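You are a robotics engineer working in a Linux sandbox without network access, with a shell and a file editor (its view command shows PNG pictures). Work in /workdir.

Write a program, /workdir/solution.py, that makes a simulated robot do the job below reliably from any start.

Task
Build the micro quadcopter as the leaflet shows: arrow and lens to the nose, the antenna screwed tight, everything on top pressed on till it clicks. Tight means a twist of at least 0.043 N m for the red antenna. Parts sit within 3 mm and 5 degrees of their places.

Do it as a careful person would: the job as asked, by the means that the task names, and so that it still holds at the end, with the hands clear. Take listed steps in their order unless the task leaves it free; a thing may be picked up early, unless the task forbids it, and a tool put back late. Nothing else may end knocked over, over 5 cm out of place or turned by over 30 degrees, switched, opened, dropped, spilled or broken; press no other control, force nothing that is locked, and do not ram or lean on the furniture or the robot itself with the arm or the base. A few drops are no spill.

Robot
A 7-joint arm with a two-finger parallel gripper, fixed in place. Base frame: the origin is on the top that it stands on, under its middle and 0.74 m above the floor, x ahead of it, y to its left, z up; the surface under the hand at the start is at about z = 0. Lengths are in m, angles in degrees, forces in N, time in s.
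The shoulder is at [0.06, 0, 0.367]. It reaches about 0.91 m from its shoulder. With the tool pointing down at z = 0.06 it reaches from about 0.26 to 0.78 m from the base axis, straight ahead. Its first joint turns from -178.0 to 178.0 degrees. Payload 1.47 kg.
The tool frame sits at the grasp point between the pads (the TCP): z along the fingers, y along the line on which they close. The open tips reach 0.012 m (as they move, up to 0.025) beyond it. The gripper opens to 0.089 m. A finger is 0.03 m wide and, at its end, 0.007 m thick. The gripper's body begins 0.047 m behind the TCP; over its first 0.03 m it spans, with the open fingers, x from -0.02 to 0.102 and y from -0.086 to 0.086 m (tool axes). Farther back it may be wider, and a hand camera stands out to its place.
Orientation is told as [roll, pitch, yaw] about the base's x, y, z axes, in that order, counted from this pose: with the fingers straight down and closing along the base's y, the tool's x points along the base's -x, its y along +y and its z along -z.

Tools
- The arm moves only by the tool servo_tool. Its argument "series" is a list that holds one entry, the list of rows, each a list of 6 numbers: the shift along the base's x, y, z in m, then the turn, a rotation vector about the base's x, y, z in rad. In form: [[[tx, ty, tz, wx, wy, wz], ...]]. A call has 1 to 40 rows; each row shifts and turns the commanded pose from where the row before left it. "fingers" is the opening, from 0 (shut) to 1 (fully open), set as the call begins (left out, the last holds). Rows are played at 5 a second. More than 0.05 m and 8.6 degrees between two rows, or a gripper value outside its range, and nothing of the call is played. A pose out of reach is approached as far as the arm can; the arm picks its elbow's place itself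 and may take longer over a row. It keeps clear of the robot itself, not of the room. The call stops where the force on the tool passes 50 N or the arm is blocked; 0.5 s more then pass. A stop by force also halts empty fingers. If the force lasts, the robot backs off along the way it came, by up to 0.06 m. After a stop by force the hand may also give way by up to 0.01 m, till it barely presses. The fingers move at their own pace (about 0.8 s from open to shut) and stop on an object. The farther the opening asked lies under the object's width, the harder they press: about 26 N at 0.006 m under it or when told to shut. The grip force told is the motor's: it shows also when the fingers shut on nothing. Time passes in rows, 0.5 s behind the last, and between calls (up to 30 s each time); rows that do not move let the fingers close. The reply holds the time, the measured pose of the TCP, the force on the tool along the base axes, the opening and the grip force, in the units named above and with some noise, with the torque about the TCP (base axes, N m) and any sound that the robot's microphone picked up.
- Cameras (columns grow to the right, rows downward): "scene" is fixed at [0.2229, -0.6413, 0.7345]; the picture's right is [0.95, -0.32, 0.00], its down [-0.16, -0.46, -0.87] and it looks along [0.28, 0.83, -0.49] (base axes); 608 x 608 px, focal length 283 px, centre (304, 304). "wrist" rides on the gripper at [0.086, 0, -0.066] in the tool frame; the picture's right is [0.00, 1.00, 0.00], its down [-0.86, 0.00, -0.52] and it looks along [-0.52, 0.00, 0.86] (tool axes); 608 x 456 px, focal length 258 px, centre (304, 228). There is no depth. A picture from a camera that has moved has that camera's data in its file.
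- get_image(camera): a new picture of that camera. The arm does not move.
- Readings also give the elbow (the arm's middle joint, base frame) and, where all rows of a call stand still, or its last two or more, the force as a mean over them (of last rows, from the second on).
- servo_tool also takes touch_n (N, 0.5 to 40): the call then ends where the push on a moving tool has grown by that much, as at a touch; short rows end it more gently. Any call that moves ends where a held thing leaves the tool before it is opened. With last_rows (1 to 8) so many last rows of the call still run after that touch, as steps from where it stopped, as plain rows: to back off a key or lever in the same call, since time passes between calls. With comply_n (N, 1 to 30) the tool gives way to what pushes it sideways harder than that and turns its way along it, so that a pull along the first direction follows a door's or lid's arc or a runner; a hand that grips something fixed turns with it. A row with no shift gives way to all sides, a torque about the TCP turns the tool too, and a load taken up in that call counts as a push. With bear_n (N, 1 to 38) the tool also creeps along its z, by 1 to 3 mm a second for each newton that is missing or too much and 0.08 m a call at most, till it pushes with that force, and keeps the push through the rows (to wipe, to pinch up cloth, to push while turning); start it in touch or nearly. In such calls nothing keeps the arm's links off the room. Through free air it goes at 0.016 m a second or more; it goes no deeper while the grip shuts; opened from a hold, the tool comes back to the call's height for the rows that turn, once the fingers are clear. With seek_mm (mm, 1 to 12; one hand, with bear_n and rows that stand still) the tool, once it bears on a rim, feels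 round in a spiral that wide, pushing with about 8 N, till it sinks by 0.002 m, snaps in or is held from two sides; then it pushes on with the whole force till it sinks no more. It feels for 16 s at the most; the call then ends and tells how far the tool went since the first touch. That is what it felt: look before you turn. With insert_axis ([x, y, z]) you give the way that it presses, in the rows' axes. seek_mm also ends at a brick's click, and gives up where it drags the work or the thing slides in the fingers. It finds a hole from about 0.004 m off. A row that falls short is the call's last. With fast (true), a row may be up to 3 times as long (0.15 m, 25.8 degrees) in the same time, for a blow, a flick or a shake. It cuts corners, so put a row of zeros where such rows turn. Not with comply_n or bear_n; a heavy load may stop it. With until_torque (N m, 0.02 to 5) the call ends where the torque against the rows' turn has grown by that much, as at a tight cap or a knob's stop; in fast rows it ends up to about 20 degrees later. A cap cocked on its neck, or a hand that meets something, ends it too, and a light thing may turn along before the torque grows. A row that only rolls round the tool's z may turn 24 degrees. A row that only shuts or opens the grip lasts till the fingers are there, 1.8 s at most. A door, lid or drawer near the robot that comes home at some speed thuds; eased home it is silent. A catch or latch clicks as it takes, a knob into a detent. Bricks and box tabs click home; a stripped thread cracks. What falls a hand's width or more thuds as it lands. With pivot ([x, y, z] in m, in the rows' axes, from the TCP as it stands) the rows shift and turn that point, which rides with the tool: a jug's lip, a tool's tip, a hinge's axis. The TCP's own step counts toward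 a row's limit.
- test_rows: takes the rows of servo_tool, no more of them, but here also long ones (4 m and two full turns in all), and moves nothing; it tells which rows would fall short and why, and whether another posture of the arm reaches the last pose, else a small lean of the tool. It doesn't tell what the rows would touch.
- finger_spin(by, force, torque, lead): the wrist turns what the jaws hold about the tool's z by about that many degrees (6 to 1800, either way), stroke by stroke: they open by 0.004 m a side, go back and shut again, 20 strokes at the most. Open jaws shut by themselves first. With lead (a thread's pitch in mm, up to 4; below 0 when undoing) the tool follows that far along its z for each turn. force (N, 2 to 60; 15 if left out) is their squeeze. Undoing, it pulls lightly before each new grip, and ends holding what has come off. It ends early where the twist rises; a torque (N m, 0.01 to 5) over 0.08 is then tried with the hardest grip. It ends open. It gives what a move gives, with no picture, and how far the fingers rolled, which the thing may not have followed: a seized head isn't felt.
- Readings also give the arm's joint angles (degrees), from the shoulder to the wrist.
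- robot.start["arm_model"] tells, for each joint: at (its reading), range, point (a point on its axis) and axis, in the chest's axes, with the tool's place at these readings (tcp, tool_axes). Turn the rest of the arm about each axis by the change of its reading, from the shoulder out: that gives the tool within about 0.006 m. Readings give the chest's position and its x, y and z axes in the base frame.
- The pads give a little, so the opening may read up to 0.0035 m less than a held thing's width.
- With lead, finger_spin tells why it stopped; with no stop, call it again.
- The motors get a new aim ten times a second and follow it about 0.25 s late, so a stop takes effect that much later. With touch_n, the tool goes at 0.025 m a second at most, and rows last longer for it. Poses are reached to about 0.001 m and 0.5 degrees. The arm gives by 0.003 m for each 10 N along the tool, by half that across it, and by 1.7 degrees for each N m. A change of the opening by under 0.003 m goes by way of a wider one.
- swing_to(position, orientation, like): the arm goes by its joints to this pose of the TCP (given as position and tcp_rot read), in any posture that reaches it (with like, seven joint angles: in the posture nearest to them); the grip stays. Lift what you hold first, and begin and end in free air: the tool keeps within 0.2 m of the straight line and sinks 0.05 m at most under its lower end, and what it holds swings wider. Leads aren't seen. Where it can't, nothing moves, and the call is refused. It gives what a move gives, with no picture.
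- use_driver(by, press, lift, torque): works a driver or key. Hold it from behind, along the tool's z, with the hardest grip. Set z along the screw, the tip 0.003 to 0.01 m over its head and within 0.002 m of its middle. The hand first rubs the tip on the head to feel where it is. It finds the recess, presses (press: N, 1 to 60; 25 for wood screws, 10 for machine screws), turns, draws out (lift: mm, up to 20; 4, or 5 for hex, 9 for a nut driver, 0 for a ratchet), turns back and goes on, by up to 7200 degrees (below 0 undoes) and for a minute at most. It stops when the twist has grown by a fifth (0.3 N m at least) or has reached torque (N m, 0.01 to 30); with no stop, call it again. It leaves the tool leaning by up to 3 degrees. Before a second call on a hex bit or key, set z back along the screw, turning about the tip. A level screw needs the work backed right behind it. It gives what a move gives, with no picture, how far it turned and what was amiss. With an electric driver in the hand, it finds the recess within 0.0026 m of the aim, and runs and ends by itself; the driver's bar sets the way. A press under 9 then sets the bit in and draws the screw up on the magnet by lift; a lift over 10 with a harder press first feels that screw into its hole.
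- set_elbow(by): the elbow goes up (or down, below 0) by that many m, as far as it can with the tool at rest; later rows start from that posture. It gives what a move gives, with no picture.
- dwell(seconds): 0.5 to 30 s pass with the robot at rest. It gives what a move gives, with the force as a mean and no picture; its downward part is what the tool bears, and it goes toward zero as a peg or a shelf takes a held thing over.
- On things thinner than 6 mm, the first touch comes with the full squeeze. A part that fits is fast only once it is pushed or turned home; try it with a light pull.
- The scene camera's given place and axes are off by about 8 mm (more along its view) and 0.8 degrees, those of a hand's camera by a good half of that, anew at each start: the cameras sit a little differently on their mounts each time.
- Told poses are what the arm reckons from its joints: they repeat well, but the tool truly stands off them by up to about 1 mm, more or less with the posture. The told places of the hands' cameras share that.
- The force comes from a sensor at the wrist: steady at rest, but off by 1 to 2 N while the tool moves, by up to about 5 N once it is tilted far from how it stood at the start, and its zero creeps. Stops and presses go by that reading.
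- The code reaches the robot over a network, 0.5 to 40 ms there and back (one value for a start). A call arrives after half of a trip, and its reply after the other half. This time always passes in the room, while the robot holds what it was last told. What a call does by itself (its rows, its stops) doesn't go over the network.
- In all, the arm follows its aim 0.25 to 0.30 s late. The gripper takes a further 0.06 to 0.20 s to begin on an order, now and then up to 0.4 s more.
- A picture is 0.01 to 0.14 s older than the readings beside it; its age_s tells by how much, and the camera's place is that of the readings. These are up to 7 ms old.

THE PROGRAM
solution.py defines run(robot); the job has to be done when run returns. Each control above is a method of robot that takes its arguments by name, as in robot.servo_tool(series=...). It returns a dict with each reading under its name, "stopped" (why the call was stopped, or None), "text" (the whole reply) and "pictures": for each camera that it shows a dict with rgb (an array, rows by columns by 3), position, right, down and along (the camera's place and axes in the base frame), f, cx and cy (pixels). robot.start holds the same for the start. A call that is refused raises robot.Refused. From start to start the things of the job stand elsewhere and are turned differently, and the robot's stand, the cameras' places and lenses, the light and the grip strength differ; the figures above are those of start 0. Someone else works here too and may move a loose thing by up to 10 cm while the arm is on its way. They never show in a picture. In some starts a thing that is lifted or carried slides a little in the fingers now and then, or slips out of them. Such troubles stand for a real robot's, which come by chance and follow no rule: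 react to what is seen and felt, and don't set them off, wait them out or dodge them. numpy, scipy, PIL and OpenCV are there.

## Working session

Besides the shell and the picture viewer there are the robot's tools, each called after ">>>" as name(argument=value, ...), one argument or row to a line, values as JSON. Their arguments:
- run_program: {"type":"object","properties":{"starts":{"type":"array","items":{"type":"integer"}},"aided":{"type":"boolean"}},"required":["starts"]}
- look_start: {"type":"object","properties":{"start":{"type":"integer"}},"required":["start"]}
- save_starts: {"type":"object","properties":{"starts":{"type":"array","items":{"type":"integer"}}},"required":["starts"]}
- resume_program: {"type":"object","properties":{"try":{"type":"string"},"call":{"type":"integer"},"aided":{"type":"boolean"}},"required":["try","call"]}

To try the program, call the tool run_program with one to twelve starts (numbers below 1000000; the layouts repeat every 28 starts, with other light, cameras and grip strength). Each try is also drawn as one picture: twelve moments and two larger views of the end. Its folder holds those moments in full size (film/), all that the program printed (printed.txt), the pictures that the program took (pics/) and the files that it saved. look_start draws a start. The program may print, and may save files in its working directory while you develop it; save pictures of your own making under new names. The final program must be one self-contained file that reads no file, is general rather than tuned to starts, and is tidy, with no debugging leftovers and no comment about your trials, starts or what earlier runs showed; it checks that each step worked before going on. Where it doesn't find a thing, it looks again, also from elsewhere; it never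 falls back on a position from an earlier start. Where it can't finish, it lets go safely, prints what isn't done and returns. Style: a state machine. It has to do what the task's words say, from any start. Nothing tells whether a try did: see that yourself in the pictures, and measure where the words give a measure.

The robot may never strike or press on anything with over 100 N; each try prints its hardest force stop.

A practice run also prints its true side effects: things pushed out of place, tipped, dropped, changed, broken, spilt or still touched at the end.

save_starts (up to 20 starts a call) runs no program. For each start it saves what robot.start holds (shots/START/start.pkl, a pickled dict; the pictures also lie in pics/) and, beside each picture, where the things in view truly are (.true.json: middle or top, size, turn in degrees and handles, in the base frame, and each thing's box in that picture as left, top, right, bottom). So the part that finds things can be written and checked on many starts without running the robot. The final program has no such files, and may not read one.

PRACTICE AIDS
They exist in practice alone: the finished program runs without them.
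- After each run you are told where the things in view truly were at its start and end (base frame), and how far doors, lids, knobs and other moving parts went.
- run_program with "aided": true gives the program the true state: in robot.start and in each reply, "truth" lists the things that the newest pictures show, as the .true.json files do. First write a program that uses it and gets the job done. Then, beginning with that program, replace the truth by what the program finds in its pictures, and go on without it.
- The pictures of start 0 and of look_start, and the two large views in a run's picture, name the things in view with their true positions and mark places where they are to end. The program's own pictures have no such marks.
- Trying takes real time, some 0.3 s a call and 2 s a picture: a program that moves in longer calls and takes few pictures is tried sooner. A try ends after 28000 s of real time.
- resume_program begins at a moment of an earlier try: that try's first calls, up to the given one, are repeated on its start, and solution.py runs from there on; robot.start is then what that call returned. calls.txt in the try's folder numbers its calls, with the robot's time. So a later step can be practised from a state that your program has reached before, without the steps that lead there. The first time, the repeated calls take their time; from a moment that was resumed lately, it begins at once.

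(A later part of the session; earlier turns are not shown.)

View /workdir/runs/022_start56/film.png

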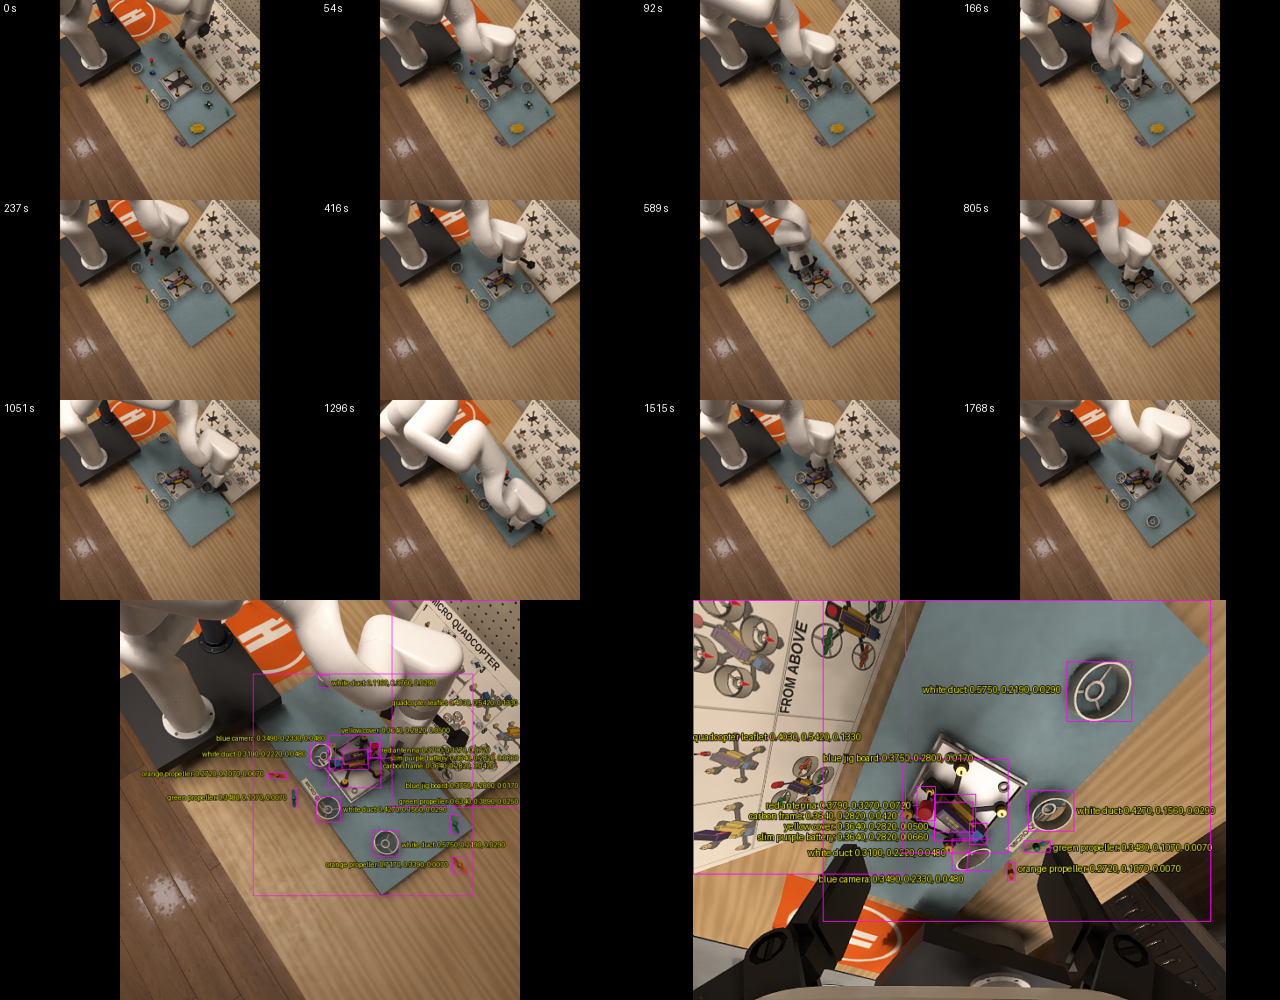

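```bash
cd /workdir && sed -n '205,345p' runs/022_start56/trace.txt | grep -v set_elbow | sed -E 's/ j=\[[^]]*\]//' | cut -c1-290
```

```text
== choose #168 t=227.0 tries=0 built=4 
== inspect #168 t=227.0 tries=0 built=4 antenna (209.7,231.8,18.0) tilt 0.0 yaw -60.9 score 0.73
  #170 t=229.9 servo_tool 11 {'fingers': 1.0} p=[0.2275, 0.2545, 0.1214] rot=[19.7, 4.2, 135.8] F=[-0.1, -0.1, 0.1] w=0.0888 g=0.0
  #171 image
  #173 t=237.1 servo_tool 32 {'fingers': 1.0} p=[0.2215, 0.2547, 0.123] rot=[-19.8, 1.1, -30.2] F=[0.0, 0.3, -0.2] w=0.0888 g=0.1
  #174 image
== grip #174 t=237.1 tries=0 built=4 antenna (210.0,231.8,18.0) tilt 0.0 yaw 127.0 score 0.80
  grip_for 0.5s direct=True w=17.4 open=33.4 lean=0 slant=0 heading=9 at=[  6.3 -10.8  70.5]
  #175 t=239.4 servo_tool 1 {'fingers': 0.376} p=[0.2214, 0.2547, 0.1229] rot=[-19.8, 1.1, -30.3] F=[0.2, 0.3, -0.3] w=0.0335 g=0.1
  #177 t=243.1 servo_tool 15 {} p=[0.2152, 0.2437, 0.1282] rot=[-0.1, -0.1, -113.1] F=[0.2, 0.4, 0.0] w=0.0335 g=0.1
  #178 image
  confirm True (210.0,231.7,18.0) tilt 0.0 yaw 125.7
  #180 t=245.4 servo_tool 8 {'touch_n': 4} p=[0.2151, 0.2431, 0.0886] rot=[-0.1, -0.3, -114.0] F=[0.2, 0.5, 0.1] w=0.0335 g=0.1
  #181 t=246.5 servo_tool 1 {'fingers': 0.0} p=[0.2153, 0.2432, 0.0888] rot=[-0.1, -0.3, -114.5] F=[-0.1, 0.6, 0.4] w=0.0176 g=27.6
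  #182 t=247.9 servo_tool 4 {} p=[0.215, 0.243, 0.1282] rot=[-0.1, -0.1, -114.5] F=[0.0, 0.3, -0.2] w=0.0176 g=28.1
  #183 image
  hold moved 0.72 turned 0.6 score 0.70 part (209.6,231.2,57.9) tilt 0.1 yaw 126.3
== seat #183 t=247.9 tries=0 built=4 antenna (210.0,231.7,18.0) tilt 0.0 yaw 125.7 score 0.80
  #185 t=250.3 servo_tool 8 {} p=[0.3849, 0.3359, 0.1314] rot=[0.1, -0.2, -136.0] F=[0.0, 0.5, -0.1] w=0.0176 g=28.2
  #186 image
  hold moved 0.29 turned 0.3 score 0.68 part (375.6,326.5,60.8) tilt 0.3 yaw 104.9
  frame (374.9,279.2,26.0) tilt 0.0 yaw -0.1
  #187 t=251.7 servo_tool 3 {'touch_n': 3} p=[0.3844, 0.3359, 0.1216] rot=[0.1, -0.2, -135.9] F=[0.1, 0.3, 0.0] w=0.0176 g=27.7
  #188 t=253.5 servo_tool 11 {'touch_n': 3} p=[0.3846, 0.3359, 0.1174] rot=[0.1, -0.3, -135.9] F=[-0.2, 0.2, 0.7] w=0.0176 g=27.9 STOP stopped in row 6: the force on the tool changed by as much as was asked; the commanded pose now lies on the row's line, as far along as the tool got
== screw #188 t=253.5 tries=0 built=4 antenna (210.0,231.7,18.0) tilt 0.0 yaw 125.7 score 0.80
  #189 t=269.7 finger_spin  {'by': 180, 'torque': 0.058, 'lead': 0.7, 'force': 15} p=[0.3702, 0.3241, 0.1207] rot=[1.2, 0.1, 36.5] F=[0.1, 0.3, 0.0] w=0.0272 g=0.0
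  #190 t=271.1 servo_tool 4 {'touch_n': 3} p=[0.3751, 0.3267, 0.1166] rot=[0.1, 0.3, 36.6] F=[0.0, 0.2, 0.2] w=0.0272 g=0.1
  #191 t=319.3 finger_spin  {'by': 720, 'torque': 0.058, 'lead': 0.7, 'force': 15} p=[0.3724, 0.325, 0.1184] rot=[0.2, 0.0, 36.2] F=[0.0, 0.2, 0.0] w=0.0264 g=0.0
  #192 t=320.2 servo_tool 2 {'touch_n': 3} p=[0.375, 0.3259, 0.1173] rot=[0.2, 0.0, 36.2] F=[-0.1, 0.2, 0.2] w=0.0264 g=0.1
  #193 t=372.8 finger_spin  {'by': 720, 'torque': 0.058, 'lead': 0.7, 'force': 15} p=[0.3742, 0.3247, 0.1187] rot=[0.5, -0.8, -168.2] F=[-0.2, 0.2, 0.4] w=0.0272 g=0.1 STOP the twist at the wrist rose to the torque asked for
  #194 t=373.7 servo_tool 2 {'touch_n': 3} p=[0.3755, 0.326, 0.1176] rot=[0.0, -0.3, -168.2] F=[-0.2, 0.2, 0.4] w=0.0272 g=0.1
  #195 t=385.2 finger_spin  {'by': 360, 'torque': 0.058, 'lead': 0.7, 'force': 15} p=[0.3754, 0.3249, 0.1175] rot=[0.0, -0.3, -169.3] F=[-0.2, 0.2, 0.2] w=0.0264 g=0.0 STOP the twist at the wrist rose to the torque asked for
  #196 t=386.8 servo_tool 5 {} p=[0.3756, 0.3249, 0.157] rot=[0.0, -0.3, -169.3] F=[-0.2, 0.0, 0.4] w=0.0264 g=0.2
== check #196 t=386.8 tries=0 built=4 antenna (375.3,326.4,46.8) tilt 0.2 yaw 105.0 score 0.80
  #197 image
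  on_seat False clicked=True score 0.68 off (0.1,-0.0,7.2) tilt 2.0 yaw -0.2
  #199 t=388.7 servo_tool 3 {'fingers': 1.0} p=[0.3771, 0.3297, 0.151] rot=[0.0, -0.3, -164.8] F=[-0.2, -0.1, 0.4] w=0.0888 g=0.1
  #200 image
  #202 t=393.0 servo_tool 18 {'fingers': 1.0} p=[0.3711, 0.3265, 0.1513] rot=[-0.2, -0.1, -44.7] F=[-0.3, 0.2, 0.2] w=0.0888 g=0.0
  #203 image
  on_seat False clicked=True score 0.69 off (0.4,-0.1,6.0) tilt 2.3 yaw 0.4
  !! check: the antenna is not fast on its seat
== choose #203 t=393.0 tries=1 built=4 antenna (374.9,326.2,42.0) tilt 0.0 yaw 104.9 score 0.80
== inspect #203 t=393.0 tries=1 built=4 antenna (374.9,326.2,42.0) tilt 0.0 yaw 104.9 score 0.80
  #205 t=395.8 servo_tool 10 {'fingers': 1.0} p=[0.3731, 0.3299, 0.1515] rot=[0.1, 0.2, -104.9] F=[0.0, 0.1, 0.2] w=0.0888 g=0.1
  #206 image
  #208 t=400.1 servo_tool 18 {'fingers': 1.0} p=[0.3797, 0.327, 0.1512] rot=[0.0, 0.0, 134.9] F=[-0.1, -0.1, 0.3] w=0.0884 g=0.1
  #209 image
== grip #209 t=400.1 tries=1 built=4 antenna (374.0,326.3,47.8) tilt 2.1 yaw 100.7 score 0.71
  grip_for 0.4s direct=True w=17.4 open=33.4 lean=2 slant=0 heading=-5 at=[ 0. -0. 68.]
  #210 t=402.2 servo_tool 1 {'fingers': 0.376} p=[0.3797, 0.327, 0.1513] rot=[0.0, 0.0, 135.0] F=[-0.2, 0.0, 0.3] w=0.0332 g=0.1
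  #212 t=405.5 servo_tool 13 {} p=[0.3744, 0.3225, 0.1556] rot=[-1.4, 1.5, -139.3] F=[-0.2, 0.2, 0.1] w=0.0332 g=0.1
  #213 image
  confirm True (373.9,326.4,47.9) tilt 2.3 yaw 101.3
  #215 t=407.8 servo_tool 8 {'touch_n': 4} p=[0.3733, 0.3235, 0.1157] rot=[-1.4, 1.4, -138.9] F=[0.0, 0.0, 0.3] w=0.0332 g=0.1
  #216 t=408.9 servo_tool 1 {'fingers': 0.0} p=[0.3736, 0.3238, 0.1156] rot=[-1.7, 1.6, -138.9] F=[-0.1, -0.5, 0.5] w=0.0176 g=28.0
  #217 t=410.5 servo_tool 5 {} p=[0.3751, 0.3233, 0.1556] rot=[-1.7, 1.7, -138.9] F=[0.0, 0.0, -1.2] w=0.0176 g=28.0
  #218 image
  hold moved 0.81 turned 1.1 score 0.58 part (374.5,326.5,88.1) tilt 3.2 yaw 101.5
== seat #218 t=410.5 tries=1 built=4 antenna (373.9,326.4,47.9) tilt 2.3 yaw 101.3 score 0.71
  #220 t=411.8 servo_tool 3 {} p=[0.3751, 0.3271, 0.1291] rot=[0.9, 0.1, -135.3] F=[-0.3, 0.0, -0.7] w=0.0176 g=27.9
  #221 image
  hold moved 0.16 turned 0.4 score 0.58 part (375.0,326.6,61.5) tilt 0.3 yaw 105.4
  frame (374.9,279.2,26.0) tilt 0.0 yaw -0.1
  #222 t=413.5 servo_tool 3 {'touch_n': 3} p=[0.3751, 0.3268, 0.1214] rot=[1.3, 0.1, -135.8] F=[-0.2, 0.2, -1.2] w=0.0176 g=27.6 STOP stopped in row 3: the force on the tool changed by as much as was asked; the commanded pose now lies on the row's line, as far along as the tool got
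  #223 t=415.5 servo_tool 13 {'touch_n': 3} p=[0.3743, 0.3267, 0.1166] rot=[0.7, 0.3, -135.8] F=[-0.1, 0.1, -1.2] w=0.0176 g=27.9 STOP stopped in row 8: the force on the tool changed by as much as was asked; the commanded pose now lies on the row's line, as far along as the tool got
  #224 t=416.7 servo_tool 3 {} p=[0.3744, 0.3267, 0.1288] rot=[0.7, 0.4, -135.8] F=[-0.4, -0.3, -1.3] w=0.0176 g=27.6
  #225 image
  hold moved 0.32 turned 1.0 score 0.62 part (374.7,326.6,61.1) tilt 0.2 yaw 104.0
  frame (374.9,279.2,26.0) tilt 0.0 yaw -0.1
  #226 t=418.1 servo_tool 3 {'touch_n': 3} p=[0.3755, 0.3268, 0.1193] rot=[1.0, 0.6, -134.8] F=[-0.2, 0.2, -1.0] w=0.0176 g=27.9
  #227 t=420.1 servo_tool 11 {'touch_n': 3} p=[0.3757, 0.3273, 0.1154] rot=[1.0, 0.5, -134.8] F=[0.2, 0.0, 0.6] w=0.0176 g=28.1 STOP stopped in row 7: the force on the tool changed by as much as was asked; the commanded pose now lies on the row's line, as far along as the tool got
  #228 t=421.2 servo_tool 3 {} p=[0.3747, 0.3269, 0.1288] rot=[1.0, 0.2, -134.8] F=[-0.8, -0.3, -1.5] w=0.0176 g=28.2
  #229 image
  hold moved 0.14 turned 0.7 score 0.62 part (375.2,326.5,61.0) tilt 0.2 yaw 105.7
  frame (374.9,279.2,26.0) tilt 0.0 yaw -0.1
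  #230 t=422.6 servo_tool 3 {'touch_n': 3} p=[0.3753, 0.3274, 0.119] rot=[1.0, 0.3, -135.3] F=[-0.4, 0.3, -0.9] w=0.0176 g=27.5
  #231 t=424.5 servo_tool 11 {'touch_n': 3} p=[0.3753, 0.3272, 0.1152] rot=[0.8, 0.0, -135.5] F=[-0.4, 0.3, 0.3] w=0.0176 g=28.2 STOP stopped in row 7: the force on the tool changed by as much as was asked; the commanded pose now lies on the row's line, as far along as the tool got
== screw #231 t=424.5 tries=1 built=4 antenna (373.9,326.4,47.9) tilt 2.3 yaw 101.3 score 0.71
  #232 t=435.7 finger_spin  {'by': 180, 'torque': 0.058, 'lead': 0.7, 'force': 15} p=[0.3759, 0.3272, 0.1152] rot=[0.5, 0.2, -145.0] F=[-0.1, 0.2, 0.2] w=0.0264 g=0.0 STOP the twist at the wrist rose to the torque asked for
  #233 t=436.5 servo_tool 1 {'touch_n': 3} p=[0.375, 0.3261, 0.1153] rot=[0.1, 0.1, -144.9] F=[-0.4, 0.1, 0.2] w=0.0264 g=0.1
  #234 t=448.0 finger_spin  {'by': 720, 'torque': 0.058, 'lead': 0.7, 'force': 15} p=[0.3759, 0.3261, 0.1156] rot=[-0.2, 0.1, -152.1] F=[-0.3, 0.0, 0.1] w=0.0264 g=0.0 STOP the twist at the wrist rose to the torque asked for
  #235 t=449.3 servo_tool 4 {} p=[0.3754, 0.3258, 0.1553] rot=[-0.2, 0.2, -152.1] F=[-0.2, 0.0, 0.0] w=0.0264 g=0.1
== check #235 t=449.3 tries=1 built=4 antenna (375.4,326.8,47.4) tilt 0.2 yaw 105.0 score 0.71
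  #236 image
  on_seat False clicked=True score 0.67 off (0.5,-0.1,4.0) tilt 0.2 yaw 0.2
  #238 t=450.7 servo_tool 3 {'fingers': 1.0} p=[0.3756, 0.3298, 0.1513] rot=[0.0, -0.3, -150.1] F=[0.1, 0.1, 0.3] w=0.0884 g=0.1
  #239 image
  #241 t=455.0 servo_tool 18 {'fingers': 1.0} p=[0.3703, 0.3254, 0.1511] rot=[0.2, -0.1, -30.1] F=[-0.3, 0.2, 0.1] w=0.0884 g=0.1
  #242 image
  on_seat False clicked=True score 0.69 off (0.8,-1.4,5.8) tilt 0.4 yaw 0.3
  !! check: the antenna is not fast on its seat
== choose #242 t=455.0 tries=2 built=4 antenna (374.9,326.2,42.0) tilt 0.0 yaw 104.9 score 0.71
== inspect #242 t=455.0 tries=2 built=4 antenna (374.9,326.2,42.0) tilt 0.0 yaw 104.9 score 0.71
  #244 t=458.2 servo_tool 12 {'fingers': 1.0} p=[0.373, 0.3295, 0.1506] rot=[0.0, -0.1, -105.2] F=[-0.2, 0.1, 0.1] w=0.0884 g=0.1
  #245 image
  #247 t=462.4 servo_tool 17 {'fingers': 1.0} p=[0.3791, 0.3257, 0.1514] rot=[0.1, -0.1, 135.0] F=[-0.1, 0.1, 0.2] w=0.0884 g=0.0
  #248 image
== grip #248 t=462.4 tries=2 built=4 antenna (376.3,327.3,47.9) tilt 0.4 yaw 95.9 score 0.73
  grip_for 0.4s direct=True w=17.4 open=33.4 lean=0 slant=0 heading=5 at=[ 0. -0. 68.]
  #249 t=464.9 servo_tool 1 {'fingers': 0.376} p=[0.3791, 0.3258, 0.1514] rot=[0.1, -0.1, 135.1] F=[-0.1, 0.1, 0.2] w=0.0335 g=0.0
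  #251 t=468.5 servo_tool 15 {} p=[0.3766, 0.3273, 0.1556] rot=[0.3, 0.5, -129.0] F=[-0.2, -0.1, -0.1] w=0.0335 g=0.1
  #252 image
  confirm True (376.2,327.4,47.8) tilt 0.4 yaw 93.0
  #254 t=471.0 servo_tool 9 {'touch_n': 4} p=[0.3761, 0.3271, 0.116] rot=[-0.2, 0.2, -131.8] F=[-0.2, 0.2, 0.3] w=0.0335 g=0.0
  #255 t=472.1 servo_tool 1 {'fingers': 0.0} p=[0.3761, 0.3271, 0.116] rot=[-0.2, 0.3, -131.8] F=[-0.4, 0.4, 0.2] w=0.0176 g=28.2
  #256 t=473.5 servo_tool 4 {} p=[0.3764, 0.327, 0.1562] rot=[0.1, 0.4, -131.9] F=[-0.1, 0.2, -1.3] w=0.0176 g=27.9
  #257 image
  hold moved 0.23 turned 1.3 score 0.61 part (377.0,327.3,87.9) tilt 0.7 yaw 94.2
== seat #257 t=473.5 tries=2 built=4 antenna (376.2,327.4,47.8) tilt 0.4 yaw 93.0 score 0.73
  #259 t=474.9 servo_tool 3 {} p=[0.375, 0.3262, 0.1293] rot=[0.2, 0.1, -135.9] F=[-0.6, -0.1, -0.4] w=0.0176 g=28.5
  #260 image
  hold moved 0.17 turned 1.4 score 0.63 part (375.6,326.2,61.0) tilt 0.7 yaw 91.5
  frame (374.9,279.2,26.0) tilt 0.0 yaw -0.1
  #261 t=476.2 servo_tool 3 {'touch_n': 3} p=[0.375, 0.3267, 0.1191] rot=[-0.4, -0.4, -137.6] F=[-0.2, 0.1, -0.8] w=0.0176 g=28.6
  #262 t=478.0 servo_tool 10 {'touch_n': 3} p=[0.3753, 0.3264, 0.1158] rot=[-0.3, -0.6, -137.5] F=[0.4, 0.4, 0.3] w=0.0176 g=27.7 STOP stopped in row 6: the force on the tool changed by as much as was asked; the commanded pose now lies on the row's line, as far along as the tool got
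== screw #262 t=478.0 tries=2 built=4 antenna (376.2,327.4,47.8) tilt 0.4 yaw 93.0 score 0.73
  #263 t=488.9 finger_spin  {'by': 180, 'torque': 0.058, 'lead': 0.7, 'force': 15} p=[0.3757, 0.3266, 0.1153] rot=[0.0, -0.5, -147.4] F=[-0.2, 0.1, 0.2] w=0.0272 g=0.1 STOP the twist at the wrist rose to the torque asked for
  #264 t=489.6 servo_tool 1 {'touch_n': 3} p=[0.3754, 0.3255, 0.1163] rot=[-0.2, -0.1, -147.5] F=[0.0, 0.2, 0.2] w=0.0272 g=0.2
  #265 t=501.0 finger_spin  {'by': 720, 'torque': 0.058, 'lead': 0.7, 'force': 15} p=[0.3741, 0.3263, 0.1164] rot=[-0.1, -0.1, -151.8] F=[-0.3, 0.2, 0.2] w=0.026 g=0.1 STOP the twist at the wrist rose to the torque asked for
  #266 t=502.6 servo_tool 5 {} p=[0.3743, 0.3263, 0.1563] rot=[-0.1, 0.0, -151.8] F=[-0.2, 0.1, -0.1] w=0.026 g=0.1
== check #266 t=502.6 tries=2 built=4 antenna (374.9,326.3,47.5) tilt 0.2 yaw 89.9 score 0.73
  #267 image
  on_seat True clicked=True score 0.65 off (0.1,0.4,2.0) tilt 0.5 yaw 0.1
== choose #267 t=502.6 tries=0 built=5 
== inspect #267 t=502.6 tries=0 built=5 duct (186.5,153.4,18.0) tilt 0.0 yaw 41.8 score 0.83
  #269 t=506.6 servo_tool 16 {'fingers': 1.0} p=[0.2082, 0.1741, 0.1029] rot=[20.2, 1.8, 135.4] F=[-0.2, -0.1, 0.1] w=0.0888 g=0.0
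  #270 image
  #272 t=513.8 servo_tool 32 {'fingers': 1.0} p=[0.1998, 0.1738, 0.1048] rot=[-19.8, 3.1, -30.4] F=[-0.4, -0.2, 0.2] w=0.0888 g=0.0
  #273 image
  #275 t=518.5 servo_tool 15 {'fingers': 1.0} p=[0.2018, 0.1717, 0.1043] rot=[-7.3, 18.8, 28.7] F=[-0.1, 0.0, -0.1] w=0.0888 g=0.1
  #276 image
== grip #276 t=518.5 tries=0 built=5 duct (186.8,154.0,18.8) tilt 0.2 yaw 42.0 score 0.82
  grip_for 0.6s direct=True w=58.0 open=74.0 lean=30 slant=30 heading=-67 at=[ 3.3 -5.7 27.4]
  #277 t=521.8 servo_tool 1 {'fingers': 0.832} p=[0.2018, 0.1717, 0.1043] rot=[-7.3, 18.8, 28.6] F=[0.0, 0.0, -0.1] w=0.074 g=0.1
  #279 t=530.3 servo_tool 38 {} p=[0.194, 0.1509, 0.0858] rot=[0.2, -30.3, 161.7] F=[-0.2, 0.1, 0.0] w=0.074 g=0.0
  #280 image
  confirm True (186.8,153.8,18.7) tilt 0.2 yaw 42.1
  #282 t=532.8 servo_tool 8 {'touch_n': 4} p=[0.194, 0.1509, 0.0461] rot=[0.4, -29.9, 161.7] F=[-0.2, 0.2, 0.2] w=0.074 g=0.0
  #283 t=533.6 servo_tool 1 {'touch_n': 4} p=[0.1938, 0.1508, 0.046] rot=[0.3, -29.8, 161.7] F=[0.0, 0.2, 0.1] w=0.074 g=0.0
  #284 t=535.7 servo_tool 1 {'fingers': 0.0} p=[0.1939, 0.1508, 0.0459] rot=[0.3, -29.8, 161.7] F=[-0.2, 0.2, 0.0] w=0.0564 g=27.5
```

```bash
cd /workdir && awk '/^== seat.*antenna/{p=1} /^== inspect #218/{p=0} p' runs/022_start69/trace.txt | head -80 | sed -E 's/ j=\[[^]]*\]//' | cut -c1-290; for s in 57 61 62 64 66 71 72 73 74 60; do echo "-- $s"; grep finger_spin runs/022_start$s/trace.txt | sed -E "s/ j=\[[^]]*\]//; s/'torque.*15\}//" | cut -c1-200; done
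```

```text
== seat #182 t=240.8 tries=1 built=4 antenna (635.2,211.3,18.0) tilt 0.0 yaw -49.9 score 0.69
  #184 t=242.8 servo_tool 7 {} p=[0.4758, 0.279, 0.1304] rot=[-0.1, 0.0, -150.2] F=[0.3, 0.3, -0.3] w=0.0175 g=28.2
  #185 image
  hold moved 0.96 turned 0.9 score 0.65 part (474.0,277.9,60.9) tilt 0.5 yaw -45.9
  frame (474.7,231.2,26.0) tilt 0.0 yaw 0.2
  #186 t=244.2 servo_tool 3 {'touch_n': 3} p=[0.4777, 0.2797, 0.1205] rot=[-0.1, -0.1, -149.2] F=[0.5, -0.1, -0.1] w=0.0175 g=28.2
  #187 t=246.1 servo_tool 11 {'touch_n': 3} p=[0.4772, 0.2798, 0.1172] rot=[-0.1, -0.2, -149.2] F=[0.1, -0.4, -0.2] w=0.0175 g=27.7 STOP stopped in row 7: the force on the tool changed by as much as was asked; the commanded pose now lies on the row's line, as far along as the tool got
  #188 t=247.2 servo_tool 3 {} p=[0.4773, 0.2796, 0.1305] rot=[-0.6, -0.6, -149.2] F=[0.1, 0.0, -0.4] w=0.0175 g=27.5
  #189 image
  hold moved 0.73 turned 1.8 score 0.66 part (474.1,278.3,60.6) tilt 0.4 yaw -46.6
  frame (474.8,231.3,26.0) tilt 0.0 yaw 0.3
  #190 t=248.5 servo_tool 3 {'touch_n': 3} p=[0.4775, 0.2795, 0.1208] rot=[-0.6, -0.5, -147.4] F=[0.4, -0.1, -0.3] w=0.0175 g=27.9
  #191 t=250.3 servo_tool 10 {'touch_n': 3} p=[0.4775, 0.2799, 0.1164] rot=[-0.6, -0.5, -147.4] F=[0.0, 0.1, -0.2] w=0.0175 g=27.8 STOP stopped in row 7: the force on the tool changed by as much as was asked; the commanded pose now lies on the row's line, as far along as the tool got
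== screw #191 t=250.3 tries=1 built=4 antenna (635.2,211.3,18.0) tilt 0.0 yaw -49.9 score 0.69
  #192 t=258.6 finger_spin  {'by': 180, 'torque': 0.058, 'lead': 0.7, 'force': 15} p=[0.4762, 0.2814, 0.1175] rot=[0.5, 0.3, 32.8] F=[0.2, 0.1, 0.0] w=0.0262 g=0.1
  #193 t=259.5 servo_tool 2 {'touch_n': 3} p=[0.4749, 0.2788, 0.116] rot=[0.0, 0.3, 32.8] F=[0.1, -0.1, -0.1] w=0.0262 g=0.1
  #194 t=261.8 finger_spin  {'by': 720, 'torque': 0.058, 'lead': 0.7, 'force': 15} p=[0.4751, 0.2787, 0.1161] rot=[0.0, 0.1, 32.8] F=[0.1, 0.0, -0.2] w=0.0 g=20.4 STOP the jaws are shut, and hold nothing
  #195 t=262.6 servo_tool 1 {'touch_n': 3} p=[0.4739, 0.278, 0.1162] rot=[0.0, 0.1, 32.8] F=[0.1, 0.1, -0.2] w=0.0 g=20.1
  #196 t=264.6 finger_spin  {'by': 720, 'torque': 0.058, 'lead': 0.7, 'force': 15} p=[0.474, 0.278, 0.1164] rot=[0.0, 0.1, 32.8] F=[0.3, 0.0, 0.2] w=0.0 g=20.2 STOP the jaws are shut, and hold nothing
  #197 t=265.3 servo_tool 1 {'touch_n': 3} p=[0.4752, 0.2786, 0.1165] rot=[0.0, 0.1, 32.8] F=[0.3, 0.3, 0.0] w=0.0 g=19.9
  #198 t=267.4 finger_spin  {'by': 360, 'torque': 0.058, 'lead': 0.7, 'force': 15} p=[0.4751, 0.2785, 0.1164] rot=[0.0, 0.1, 32.8] F=[0.3, -0.1, 0.0] w=0.0 g=20.1 STOP the jaws are shut, and hold nothing
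  #199 t=268.3 servo_tool 1 {'touch_n': 3} p=[0.475, 0.2785, 0.1168] rot=[-0.1, -0.4, 32.7] F=[0.3, -0.1, 0.1] w=0.0 g=20.8
  #200 t=270.3 finger_spin  {'by': 360, 'torque': 0.058, 'lead': 0.7, 'force': 15} p=[0.4745, 0.2782, 0.1163] rot=[-0.1, -0.4, 32.7] F=[0.2, 0.1, 0.0] w=0.0 g=20.5 STOP the jaws are shut, and hold nothing
  #201 t=271.1 servo_tool 1 {'touch_n': 3} p=[0.4747, 0.2782, 0.1164] rot=[0.0, 0.1, 32.7] F=[0.0, 0.1, -0.1] w=0.0 g=20.4
  #202 t=273.1 finger_spin  {'by': 360, 'torque': 0.058, 'lead': 0.7, 'force': 15} p=[0.4746, 0.2783, 0.1163] rot=[0.0, 0.1, 32.7] F=[-0.1, 0.2, 0.1] w=0.0 g=20.5 STOP the jaws are shut, and hold nothing
  #203 t=273.8 servo_tool 1 {'touch_n': 3} p=[0.4746, 0.2782, 0.1163] rot=[0.0, 0.1, 32.7] F=[-0.1, 0.1, 0.0] w=0.0 g=19.4
  #204 t=275.9 finger_spin  {'by': 360, 'torque': 0.058, 'lead': 0.7, 'force': 15} p=[0.4746, 0.2783, 0.1163] rot=[0.0, 0.1, 32.7] F=[0.1, 0.1, 0.1] w=0.0 g=19.7 STOP the jaws are shut, and hold nothing
  #205 t=276.6 servo_tool 1 {'touch_n': 3} p=[0.4746, 0.2782, 0.1163] rot=[0.0, 0.1, 32.7] F=[0.2, 0.2, 0.0] w=0.0 g=19.9
  #206 t=278.6 finger_spin  {'by': 360, 'torque': 0.058, 'lead': 0.7, 'force': 15} p=[0.4746, 0.2782, 0.1163] rot=[0.0, 0.1, 32.7] F=[0.3, 0.0, 0.1] w=0.0 g=19.9 STOP the jaws are shut, and hold nothing
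  #207 t=279.4 servo_tool 1 {'touch_n': 3} p=[0.4744, 0.2782, 0.1172] rot=[0.0, 0.1, 32.8] F=[0.3, 0.3, -0.3] w=0.0 g=19.9
  #208 t=280.9 servo_tool 5 {} p=[0.4749, 0.2781, 0.1575] rot=[0.0, 0.1, 32.8] F=[0.5, -0.1, 0.1] w=0.0 g=20.4
== check #208 t=280.9 tries=1 built=4 antenna (474.5,278.5,46.5) tilt 0.3 yaw -44.8 score 0.69
  #209 image
  on_seat False clicked=False score 0.24 off (-0.3,0.4,1.9) tilt 0.7 yaw -0.0
  #210 t=281.8 set_elbow  {'by': 0.3} p=[0.4747, 0.2782, 0.1572] rot=[0.0, 0.1, 32.8] F=[0.3, -0.1, 0.1] w=0.0 g=20.4
  !! straighten [59.3, 22.4, -26.1, 121.1, 15.1, 39.7, 170.4] vs [  34.   20.    0.  121.    0.   39. -179.]
  #211 t=293.0 servo_tool 8 {'touch_n': 5} p=[0.4745, 0.2778, 0.2996] rot=[0.0, 0.1, 32.8] F=[0.4, 0.1, 0.1] w=0.0 g=20.0
  #212 t=297.2 swing_to  {} p=[0.4744, 0.2312, 0.3402] rot=[0.1, 0.0, -150.7] F=[0.5, -0.3, 0.1] w=0.0 g=20.5
  #214 t=300.6 servo_tool 10 {'fingers': 1.0} p=[0.4796, 0.2777, 0.1551] rot=[0.0, 0.0, -150.4] F=[0.3, -0.3, 0.3] w=0.0889 g=0.1
  #215 image
  #217 t=304.8 servo_tool 18 {'fingers': 1.0} p=[0.4732, 0.2826, 0.1554] rot=[0.0, -0.2, -30.2] F=[0.2, 0.0, -0.1] w=0.0889 g=0.1
  #218 image
  on_seat False clicked=False score 0.17 off (-0.3,0.1,0.3) tilt 0.3 yaw 0.0
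  !! check: the antenna is not fast on its seat
== choose #218 t=304.8 tries=2 built=4 antenna (474.6,278.3,42.0) tilt 0.0 yaw -44.7 score 0.69
== seat #292 t=405.5 tries=5 built=4 antenna (655.6,210.5,16.7) tilt 0.4 yaw 6.7 score 0.67
  #294 t=407.8 servo_tool 8 {} p=[0.4751, 0.2783, 0.1286] rot=[-0.4, 0.3, -149.1] F=[0.1, 0.6, 0.0] w=0.0178 g=27.8
  #295 image
  hold moved 0.65 turned 0.4 score 0.62 part (474.4,278.1,60.8) tilt 0.2 yaw 15.5
  frame (474.6,231.3,26.0) tilt 0.0 yaw 0.3
  #296 t=409.2 servo_tool 3 {'touch_n': 3} p=[0.4755, 0.2781, 0.1184] rot=[-0.4, 0.2, -149.2] F=[0.0, 0.5, -0.1] w=0.0178 g=28.2
  #297 t=410.9 servo_tool 10 {'touch_n': 3} p=[0.4757, 0.2783, 0.1149] rot=[-0.4, 0.2, -149.2] F=[-0.2, 0.3, 0.1] w=0.0178 g=28.1 STOP stopped in row 6: the force on the tool changed by as much as was asked; the commanded pose now lies on the row's line, as far along as the tool got
== screw #297 t=410.9 tries=5 built=4 antenna (655.6,210.5,16.7) tilt 0.4 yaw 6.7 score 0.67
  #298 t=419.0 finger_spin  {'by': 180, 'torque': 0.058, 'lead': 0.7, 'force': 15} p=[0.4746, 0.278, 0.115] rot=[0.6, -0.2, 30.5] F=[-0.1, 0.5, 0.0] w=0.0262 g=0.1
  #299 t=419.7 servo_tool 1 {'touch_n': 3} p=[0.4742, 0.279, 0.1152] rot=[-0.1, 0.2, 30.5] F=[-0.3, 0.4, 0.2] w=0.0262 g=0.1
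  #300 t=467.6 finger_spin  {'by': 720, 'torque': 0.058, 'lead': 0.7, 'force': 15} p=[0.4737, 0.278, 0.1134] rot=[0.1, 0.1, 30.1] F=[0.0, 0.3, 0.2] w=0.0262 g=0.0
  #301 t=468.4 servo_tool 1 {'touch_n': 3} p=[0.4735, 0.2779, 0.1144] rot=[0.1, 0.1, 30.1] F=[-0.2, 0.6, 0.3] w=0.0262 g=0.1
  #302 t=523.8 finger_spin  {'by': 720, 'torque': 0.058, 'lead': 0.7, 'force': 15} p=[0.4744, 0.2783, 0.1132] rot=[0.5, 0.8, 92.6] F=[-0.3, 0.3, 0.2] w=0.0262 g=0.0 STOP the twist at the wrist rose to the torque asked for
  #303 t=524.5 servo_tool 1 {'touch_n': 3} p=[0.4745, 0.278, 0.1154] rot=[0.3, 0.1, 92.5] F=[-0.2, 0.5, -0.1] w=0.0262 g=0.0
  #304 t=536.1 finger_spin  {'by': 360, 'torque': 0.058, 'lead': 0.7, 'force': 15} p=[0.4748, 0.2778, 0.1152] rot=[0.3, 0.1, 88.8] F=[-0.3, 0.8, 0.1] w=0.0262 g=0.1 STOP the twist at the wrist rose to the torque asked for
  #305 t=537.6 servo_tool 5 {} p=[0.4749, 0.2777, 0.1552] rot=[0.2, 0.1, 88.9] F=[-0.6, 0.3, 0.1] w=0.0262 g=0.1
== check #305 t=537.6 tries=5 built=4 antenna (474.9,278.0,47.1) tilt 0.1 yaw 15.4 score 0.67
  #306 image
  on_seat True clicked=True score 0.72 off (0.3,0.4,-0.7) tilt 0.6 yaw 0.3
== choose #306 t=537.6 tries=0 built=5 
== inspect #306 t=537.6 tries=0 built=5 duct (287.0,156.0,18.9) tilt 0.2 yaw 116.9 score 0.77
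  #308 t=540.3 servo_tool 10 {'fingers': 1.0} p=[0.3099, 0.1678, 0.1094] rot=[20.0, 1.7, 120.2] F=[-0.4, 0.5, 0.2] w=0.0889 g=0.1
  #309 image
  #311 t=547.4 servo_tool 32 {'fingers': 1.0} p=[0.3097, 0.1769, 0.1084] rot=[-19.7, 3.7, -45.6] F=[-0.2, 0.3, 0.1] w=0.0889 g=0.0
  #312 image
  #314 t=552.9 servo_tool 19 {'fingers': 1.0} p=[0.3148, 0.1739, 0.1076] rot=[-3.6, -19.7, -134.5] F=[-0.6, 0.5, 0.0] w=0.0889 g=0.2
  #315 image
  #317 t=560.9 servo_tool 28 {'fingers': 1.0} p=[0.3068, 0.1713, 0.1101] rot=[9.0, 18.1, 61.6] F=[-0.4, 0.6, 0.2] w=0.0889 g=0.1
  #318 image
== grip #318 t=560.9 tries=0 built=5 duct (286.9,155.9,18.0) tilt 0.0 yaw -2.4 score 0.76
  grip_for 0.5s direct=True w=58.0 open=74.0 lean=10 slant=10 heading=-7 at=[ 2.   1.1 29. ]
  #319 t=565.1 servo_tool 1 {'fingers': 0.832} p=[0.3068, 0.1714, 0.1102] rot=[9.0, 18.1, 61.7] F=[-0.4, 0.7, 0.3] w=0.0735 g=0.0
  #321 t=570.7 servo_tool 25 {} p=[0.2886, 0.1589, 0.087] rot=[-0.2, -10.2, -152.4] F=[-0.8, 0.5, -0.1] w=0.0735 g=0.1
  #322 image
  confirm True (287.0,155.9,18.8) tilt 0.3 yaw -2.8
-- 57
  #183 t=237.8 finger_spin  {'by': 180,  p=[0.4246, 0.3266, 0.1126] rot=[-1.0, 0.6, 43.4] F=[-0.3, 0.6, 0.0] w=0.0264 g=0.0
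  #185 t=286.9 finger_spin  {'by': 720,  p=[0.4236, 0.3262, 0.1129] rot=[-0.1, -0.1, 42.9] F=[-0.3, 0.3, 0.1] w=0.0264 g=0.0
  #187 t=332.6 finger_spin  {'by': 720,  p=[0.4241, 0.326, 0.1121] rot=[0.0, 0.1, 104.0] F=[-0.2, 0.5, -0.3] w=0.0272 g=0.0 STOP the twist at the wrist rose to the torque asked for
  #189 t=344.5 finger_spin  {'by': 360,  p=[0.4239, 0.3269, 0.1123] rot=[-0.1, 0.1, 102.9] F=[-0.4, 0.3, -0.3] w=0.0264 g=0.1 STOP the twist at the wrist rose to the torque asked for
-- 61
  #168 t=231.8 finger_spin  {'by': 180,  p=[0.425, 0.3263, 0.1142] rot=[0.9, 0.0, 44.4] F=[0.1, 0.0, 0.0] w=0.0264 g=0.1
  #170 t=280.5 finger_spin  {'by': 720,  p=[0.4244, 0.3249, 0.1132] rot=[0.5, -0.3, 43.9] F=[0.0, -0.2, 0.3] w=0.0264 g=0.1
  #172 t=325.7 finger_spin  {'by': 720,  p=[0.4243, 0.3247, 0.114] rot=[0.3, 0.4, 105.7] F=[-0.1, -0.2, 0.1] w=0.0264 g=0.0 STOP the twist at the wrist rose to the torque asked for
  #174 t=337.9 finger_spin  {'by': 360,  p=[0.4245, 0.3256, 0.1141] rot=[0.2, -0.1, 98.2] F=[0.0, -0.1, -0.1] w=0.0264 g=0.1 STOP the twist at the wrist rose to the torque asked for
-- 62
  #169 t=230.3 finger_spin  {'by': 180,  p=[0.4738, 0.3266, 0.1147] rot=[-0.6, 0.3, 46.0] F=[-0.5, 0.3, -0.4] w=0.0264 g=0.0
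  #171 t=279.7 finger_spin  {'by': 720,  p=[0.4748, 0.3257, 0.1131] rot=[0.5, -0.2, 45.5] F=[-0.9, 0.9, -0.1] w=0.0264 g=0.0
  #173 t=335.7 finger_spin  {'by': 720,  p=[0.4749, 0.3265, 0.1141] rot=[0.6, 0.3, 110.7] F=[0.1, 0.7, -0.4] w=0.0264 g=0.0 STOP the twist at the wrist rose to the torque asked for
  #175 t=347.9 finger_spin  {'by': 360,  p=[0.4747, 0.3265, 0.1152] rot=[0.0, 0.2, 108.2] F=[-0.6, 0.5, -0.2] w=0.0264 g=0.1 STOP the twist at the wrist rose to the torque asked for
-- 64
  #169 t=225.7 finger_spin  {'by': 180,  p=[0.4934, -0.0314, 0.1128] rot=[-0.2, 0.0, 1.1] F=[0.6, 0.3, 0.1] w=0.0264 g=0.1
  #171 t=274.7 finger_spin  {'by': 720,  p=[0.4962, -0.0346, 0.1104] rot=[0.6, 0.3, 0.7] F=[0.7, 0.2, 0.1] w=0.0264 g=0.1
  #173 t=320.3 finger_spin  {'by': 720,  p=[0.4962, -0.0335, 0.1128] rot=[0.3, 0.5, 58.8] F=[0.6, 0.3, 0.1] w=0.0264 g=0.0 STOP the twist at the wrist rose to the torque asked for
  #175 t=332.5 finger_spin  {'by': 360,  p=[0.4969, -0.0338, 0.113] rot=[-0.2, 0.1, 52.0] F=[0.7, 0.4, 0.1] w=0.0264 g=0.2 STOP the twist at the wrist rose to the torque asked for
-- 66
  #293 t=394.9 finger_spin  {'by': 180,  p=[0.4765, 0.3267, 0.1146] rot=[1.1, 0.5, 45.0] F=[-0.1, 0.3, -0.1] w=0.0264 g=0.0
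  #295 t=443.4 finger_spin  {'by': 720,  p=[0.4743, 0.3269, 0.1158] rot=[-0.2, -0.2, 44.7] F=[0.1, -0.1, -0.2] w=0.0264 g=0.1
  #297 t=499.3 finger_spin  {'by': 720,  p=[0.4753, 0.3264, 0.1151] rot=[-0.1, -0.6, 105.0] F=[0.1, 0.3, 0.1] w=0.0264 g=0.0 STOP the twist at the wrist rose to the torque asked for
  #299 t=511.1 finger_spin  {'by': 360,  p=[0.4753, 0.326, 0.1159] rot=[0.4, -0.2, 103.4] F=[0.0, 0.3, 0.0] w=0.0264 g=0.0 STOP the twist at the wrist rose to the torque asked for
-- 71
  #196 t=284.0 finger_spin  {'by': 180,  p=[0.475, 0.2762, 0.1133] rot=[0.4, 0.6, 28.3] F=[0.0, -0.6, -0.4] w=0.0264 g=0.1
  #198 t=333.3 finger_spin  {'by': 720,  p=[0.4744, 0.2765, 0.1123] rot=[-0.3, -0.3, 27.5] F=[-0.2, -0.2, -0.4] w=0.0276 g=0.1
  #200 t=379.0 finger_spin  {'by': 720,  p=[0.4751, 0.2764, 0.1126] rot=[0.2, -0.3, 91.3] F=[-0.3, -0.4, -0.5] w=0.0264 g=0.0 STOP the twist at the wrist rose to the torque asked for
  #202 t=391.3 finger_spin  {'by': 360,  p=[0.4746, 0.2772, 0.1125] rot=[-0.1, 0.0, 88.6] F=[-0.2, -0.7, -0.6] w=0.0264 g=0.1 STOP the twist at the wrist rose to the torque asked for
-- 72
  #187 t=255.0 finger_spin  {'by': 180,  p=[0.4259, 0.3267, 0.1124] rot=[0.1, 0.2, 46.9] F=[0.7, -0.6, 0.0] w=0.0264 g=0.1
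  #189 t=304.5 finger_spin  {'by': 720,  p=[0.4256, 0.3268, 0.1116] rot=[-0.4, -0.5, 46.5] F=[0.4, -0.9, -0.1] w=0.0264 g=0.0
  #191 t=350.8 finger_spin  {'by': 720,  p=[0.425, 0.327, 0.1126] rot=[0.0, -0.3, 108.4] F=[0.6, -0.9, -0.2] w=0.0273 g=0.1 STOP the twist at the wrist rose to the torque asked for
  #193 t=362.7 finger_spin  {'by': 360,  p=[0.425, 0.3262, 0.1119] rot=[0.2, 0.1, 105.5] F=[0.7, -0.7, -0.3] w=0.0264 g=0.0 STOP the twist at the wrist rose to the torque asked for
-- 73
  #208 t=275.1 finger_spin  {'by': 180,  p=[0.4253, 0.3275, 0.1144] rot=[-0.7, 0.3, 43.0] F=[-0.1, -0.4, 0.1] w=0.0265 g=0.0
  #210 t=323.8 finger_spin  {'by': 720,  p=[0.4256, 0.3267, 0.113] rot=[0.5, 0.1, 42.4] F=[-0.6, -0.3, -0.2] w=0.0265 g=0.0
  #212 t=368.9 finger_spin  {'by': 720,  p=[0.4256, 0.3266, 0.1127] rot=[0.4, 0.5, 108.5] F=[-0.5, -0.5, 0.0] w=0.0265 g=0.0 STOP the twist at the wrist rose to the torque asked for
  #214 t=380.9 finger_spin  {'by': 360,  p=[0.4255, 0.3264, 0.1135] rot=[0.2, -0.1, 105.6] F=[-0.3, -0.7, 0.0] w=0.0265 g=0.0 STOP the twist at the wrist rose to the torque asked for
-- 74
  #216 t=285.6 finger_spin  {'by': 180,  p=[0.3765, 0.3274, 0.1149] rot=[0.1, 0.2, 45.9] F=[0.0, 0.2, 0.2] w=0.0264 g=0.0
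  #218 t=334.4 finger_spin  {'by': 720,  p=[0.3755, 0.3257, 0.1154] rot=[0.6, -0.2, 45.2] F=[0.0, 0.0, -0.1] w=0.0264 g=0.0
  #220 t=390.1 finger_spin  {'by': 720,  p=[0.3752, 0.3263, 0.1143] rot=[0.9, -0.2, 110.9] F=[0.3, 0.3, 0.3] w=0.0264 g=0.0 STOP the twist at the wrist rose to the torque asked for
  #222 t=402.3 finger_spin  {'by': 360,  p=[0.3751, 0.3261, 0.1144] rot=[0.0, 0.0, 103.0] F=[0.1, 0.6, 0.2] w=0.0264 g=0.0 STOP the twist at the wrist rose to the torque asked for
-- 60
  #281 t=387.2 finger_spin  {'by': 180,  p=[0.4234, 0.3256, 0.1131] rot=[0.0, 0.4, 43.0] F=[-0.1, -0.1, 0.2] w=0.0264 g=0.1
  #283 t=436.9 finger_spin  {'by': 720,  p=[0.4253, 0.3262, 0.1118] rot=[0.6, 0.3, 42.9] F=[0.0, 0.2, 0.1] w=0.0264 g=0.2
  #285 t=482.5 finger_spin  {'by': 720,  p=[0.4246, 0.3266, 0.113] rot=[0.3, 0.3, 107.6] F=[-0.1, -0.1, 0.2] w=0.0264 g=0.0 STOP the twist at the wrist rose to the torque asked for
  #287 t=494.6 finger_spin  {'by': 360,  p=[0.4246, 0.3275, 0.1128] rot=[0.0, -0.2, 104.4] F=[0.0, 0.1, 0.5] w=0.0264 g=0.0 STOP the twist at the wrist rose to the torque asked for
```

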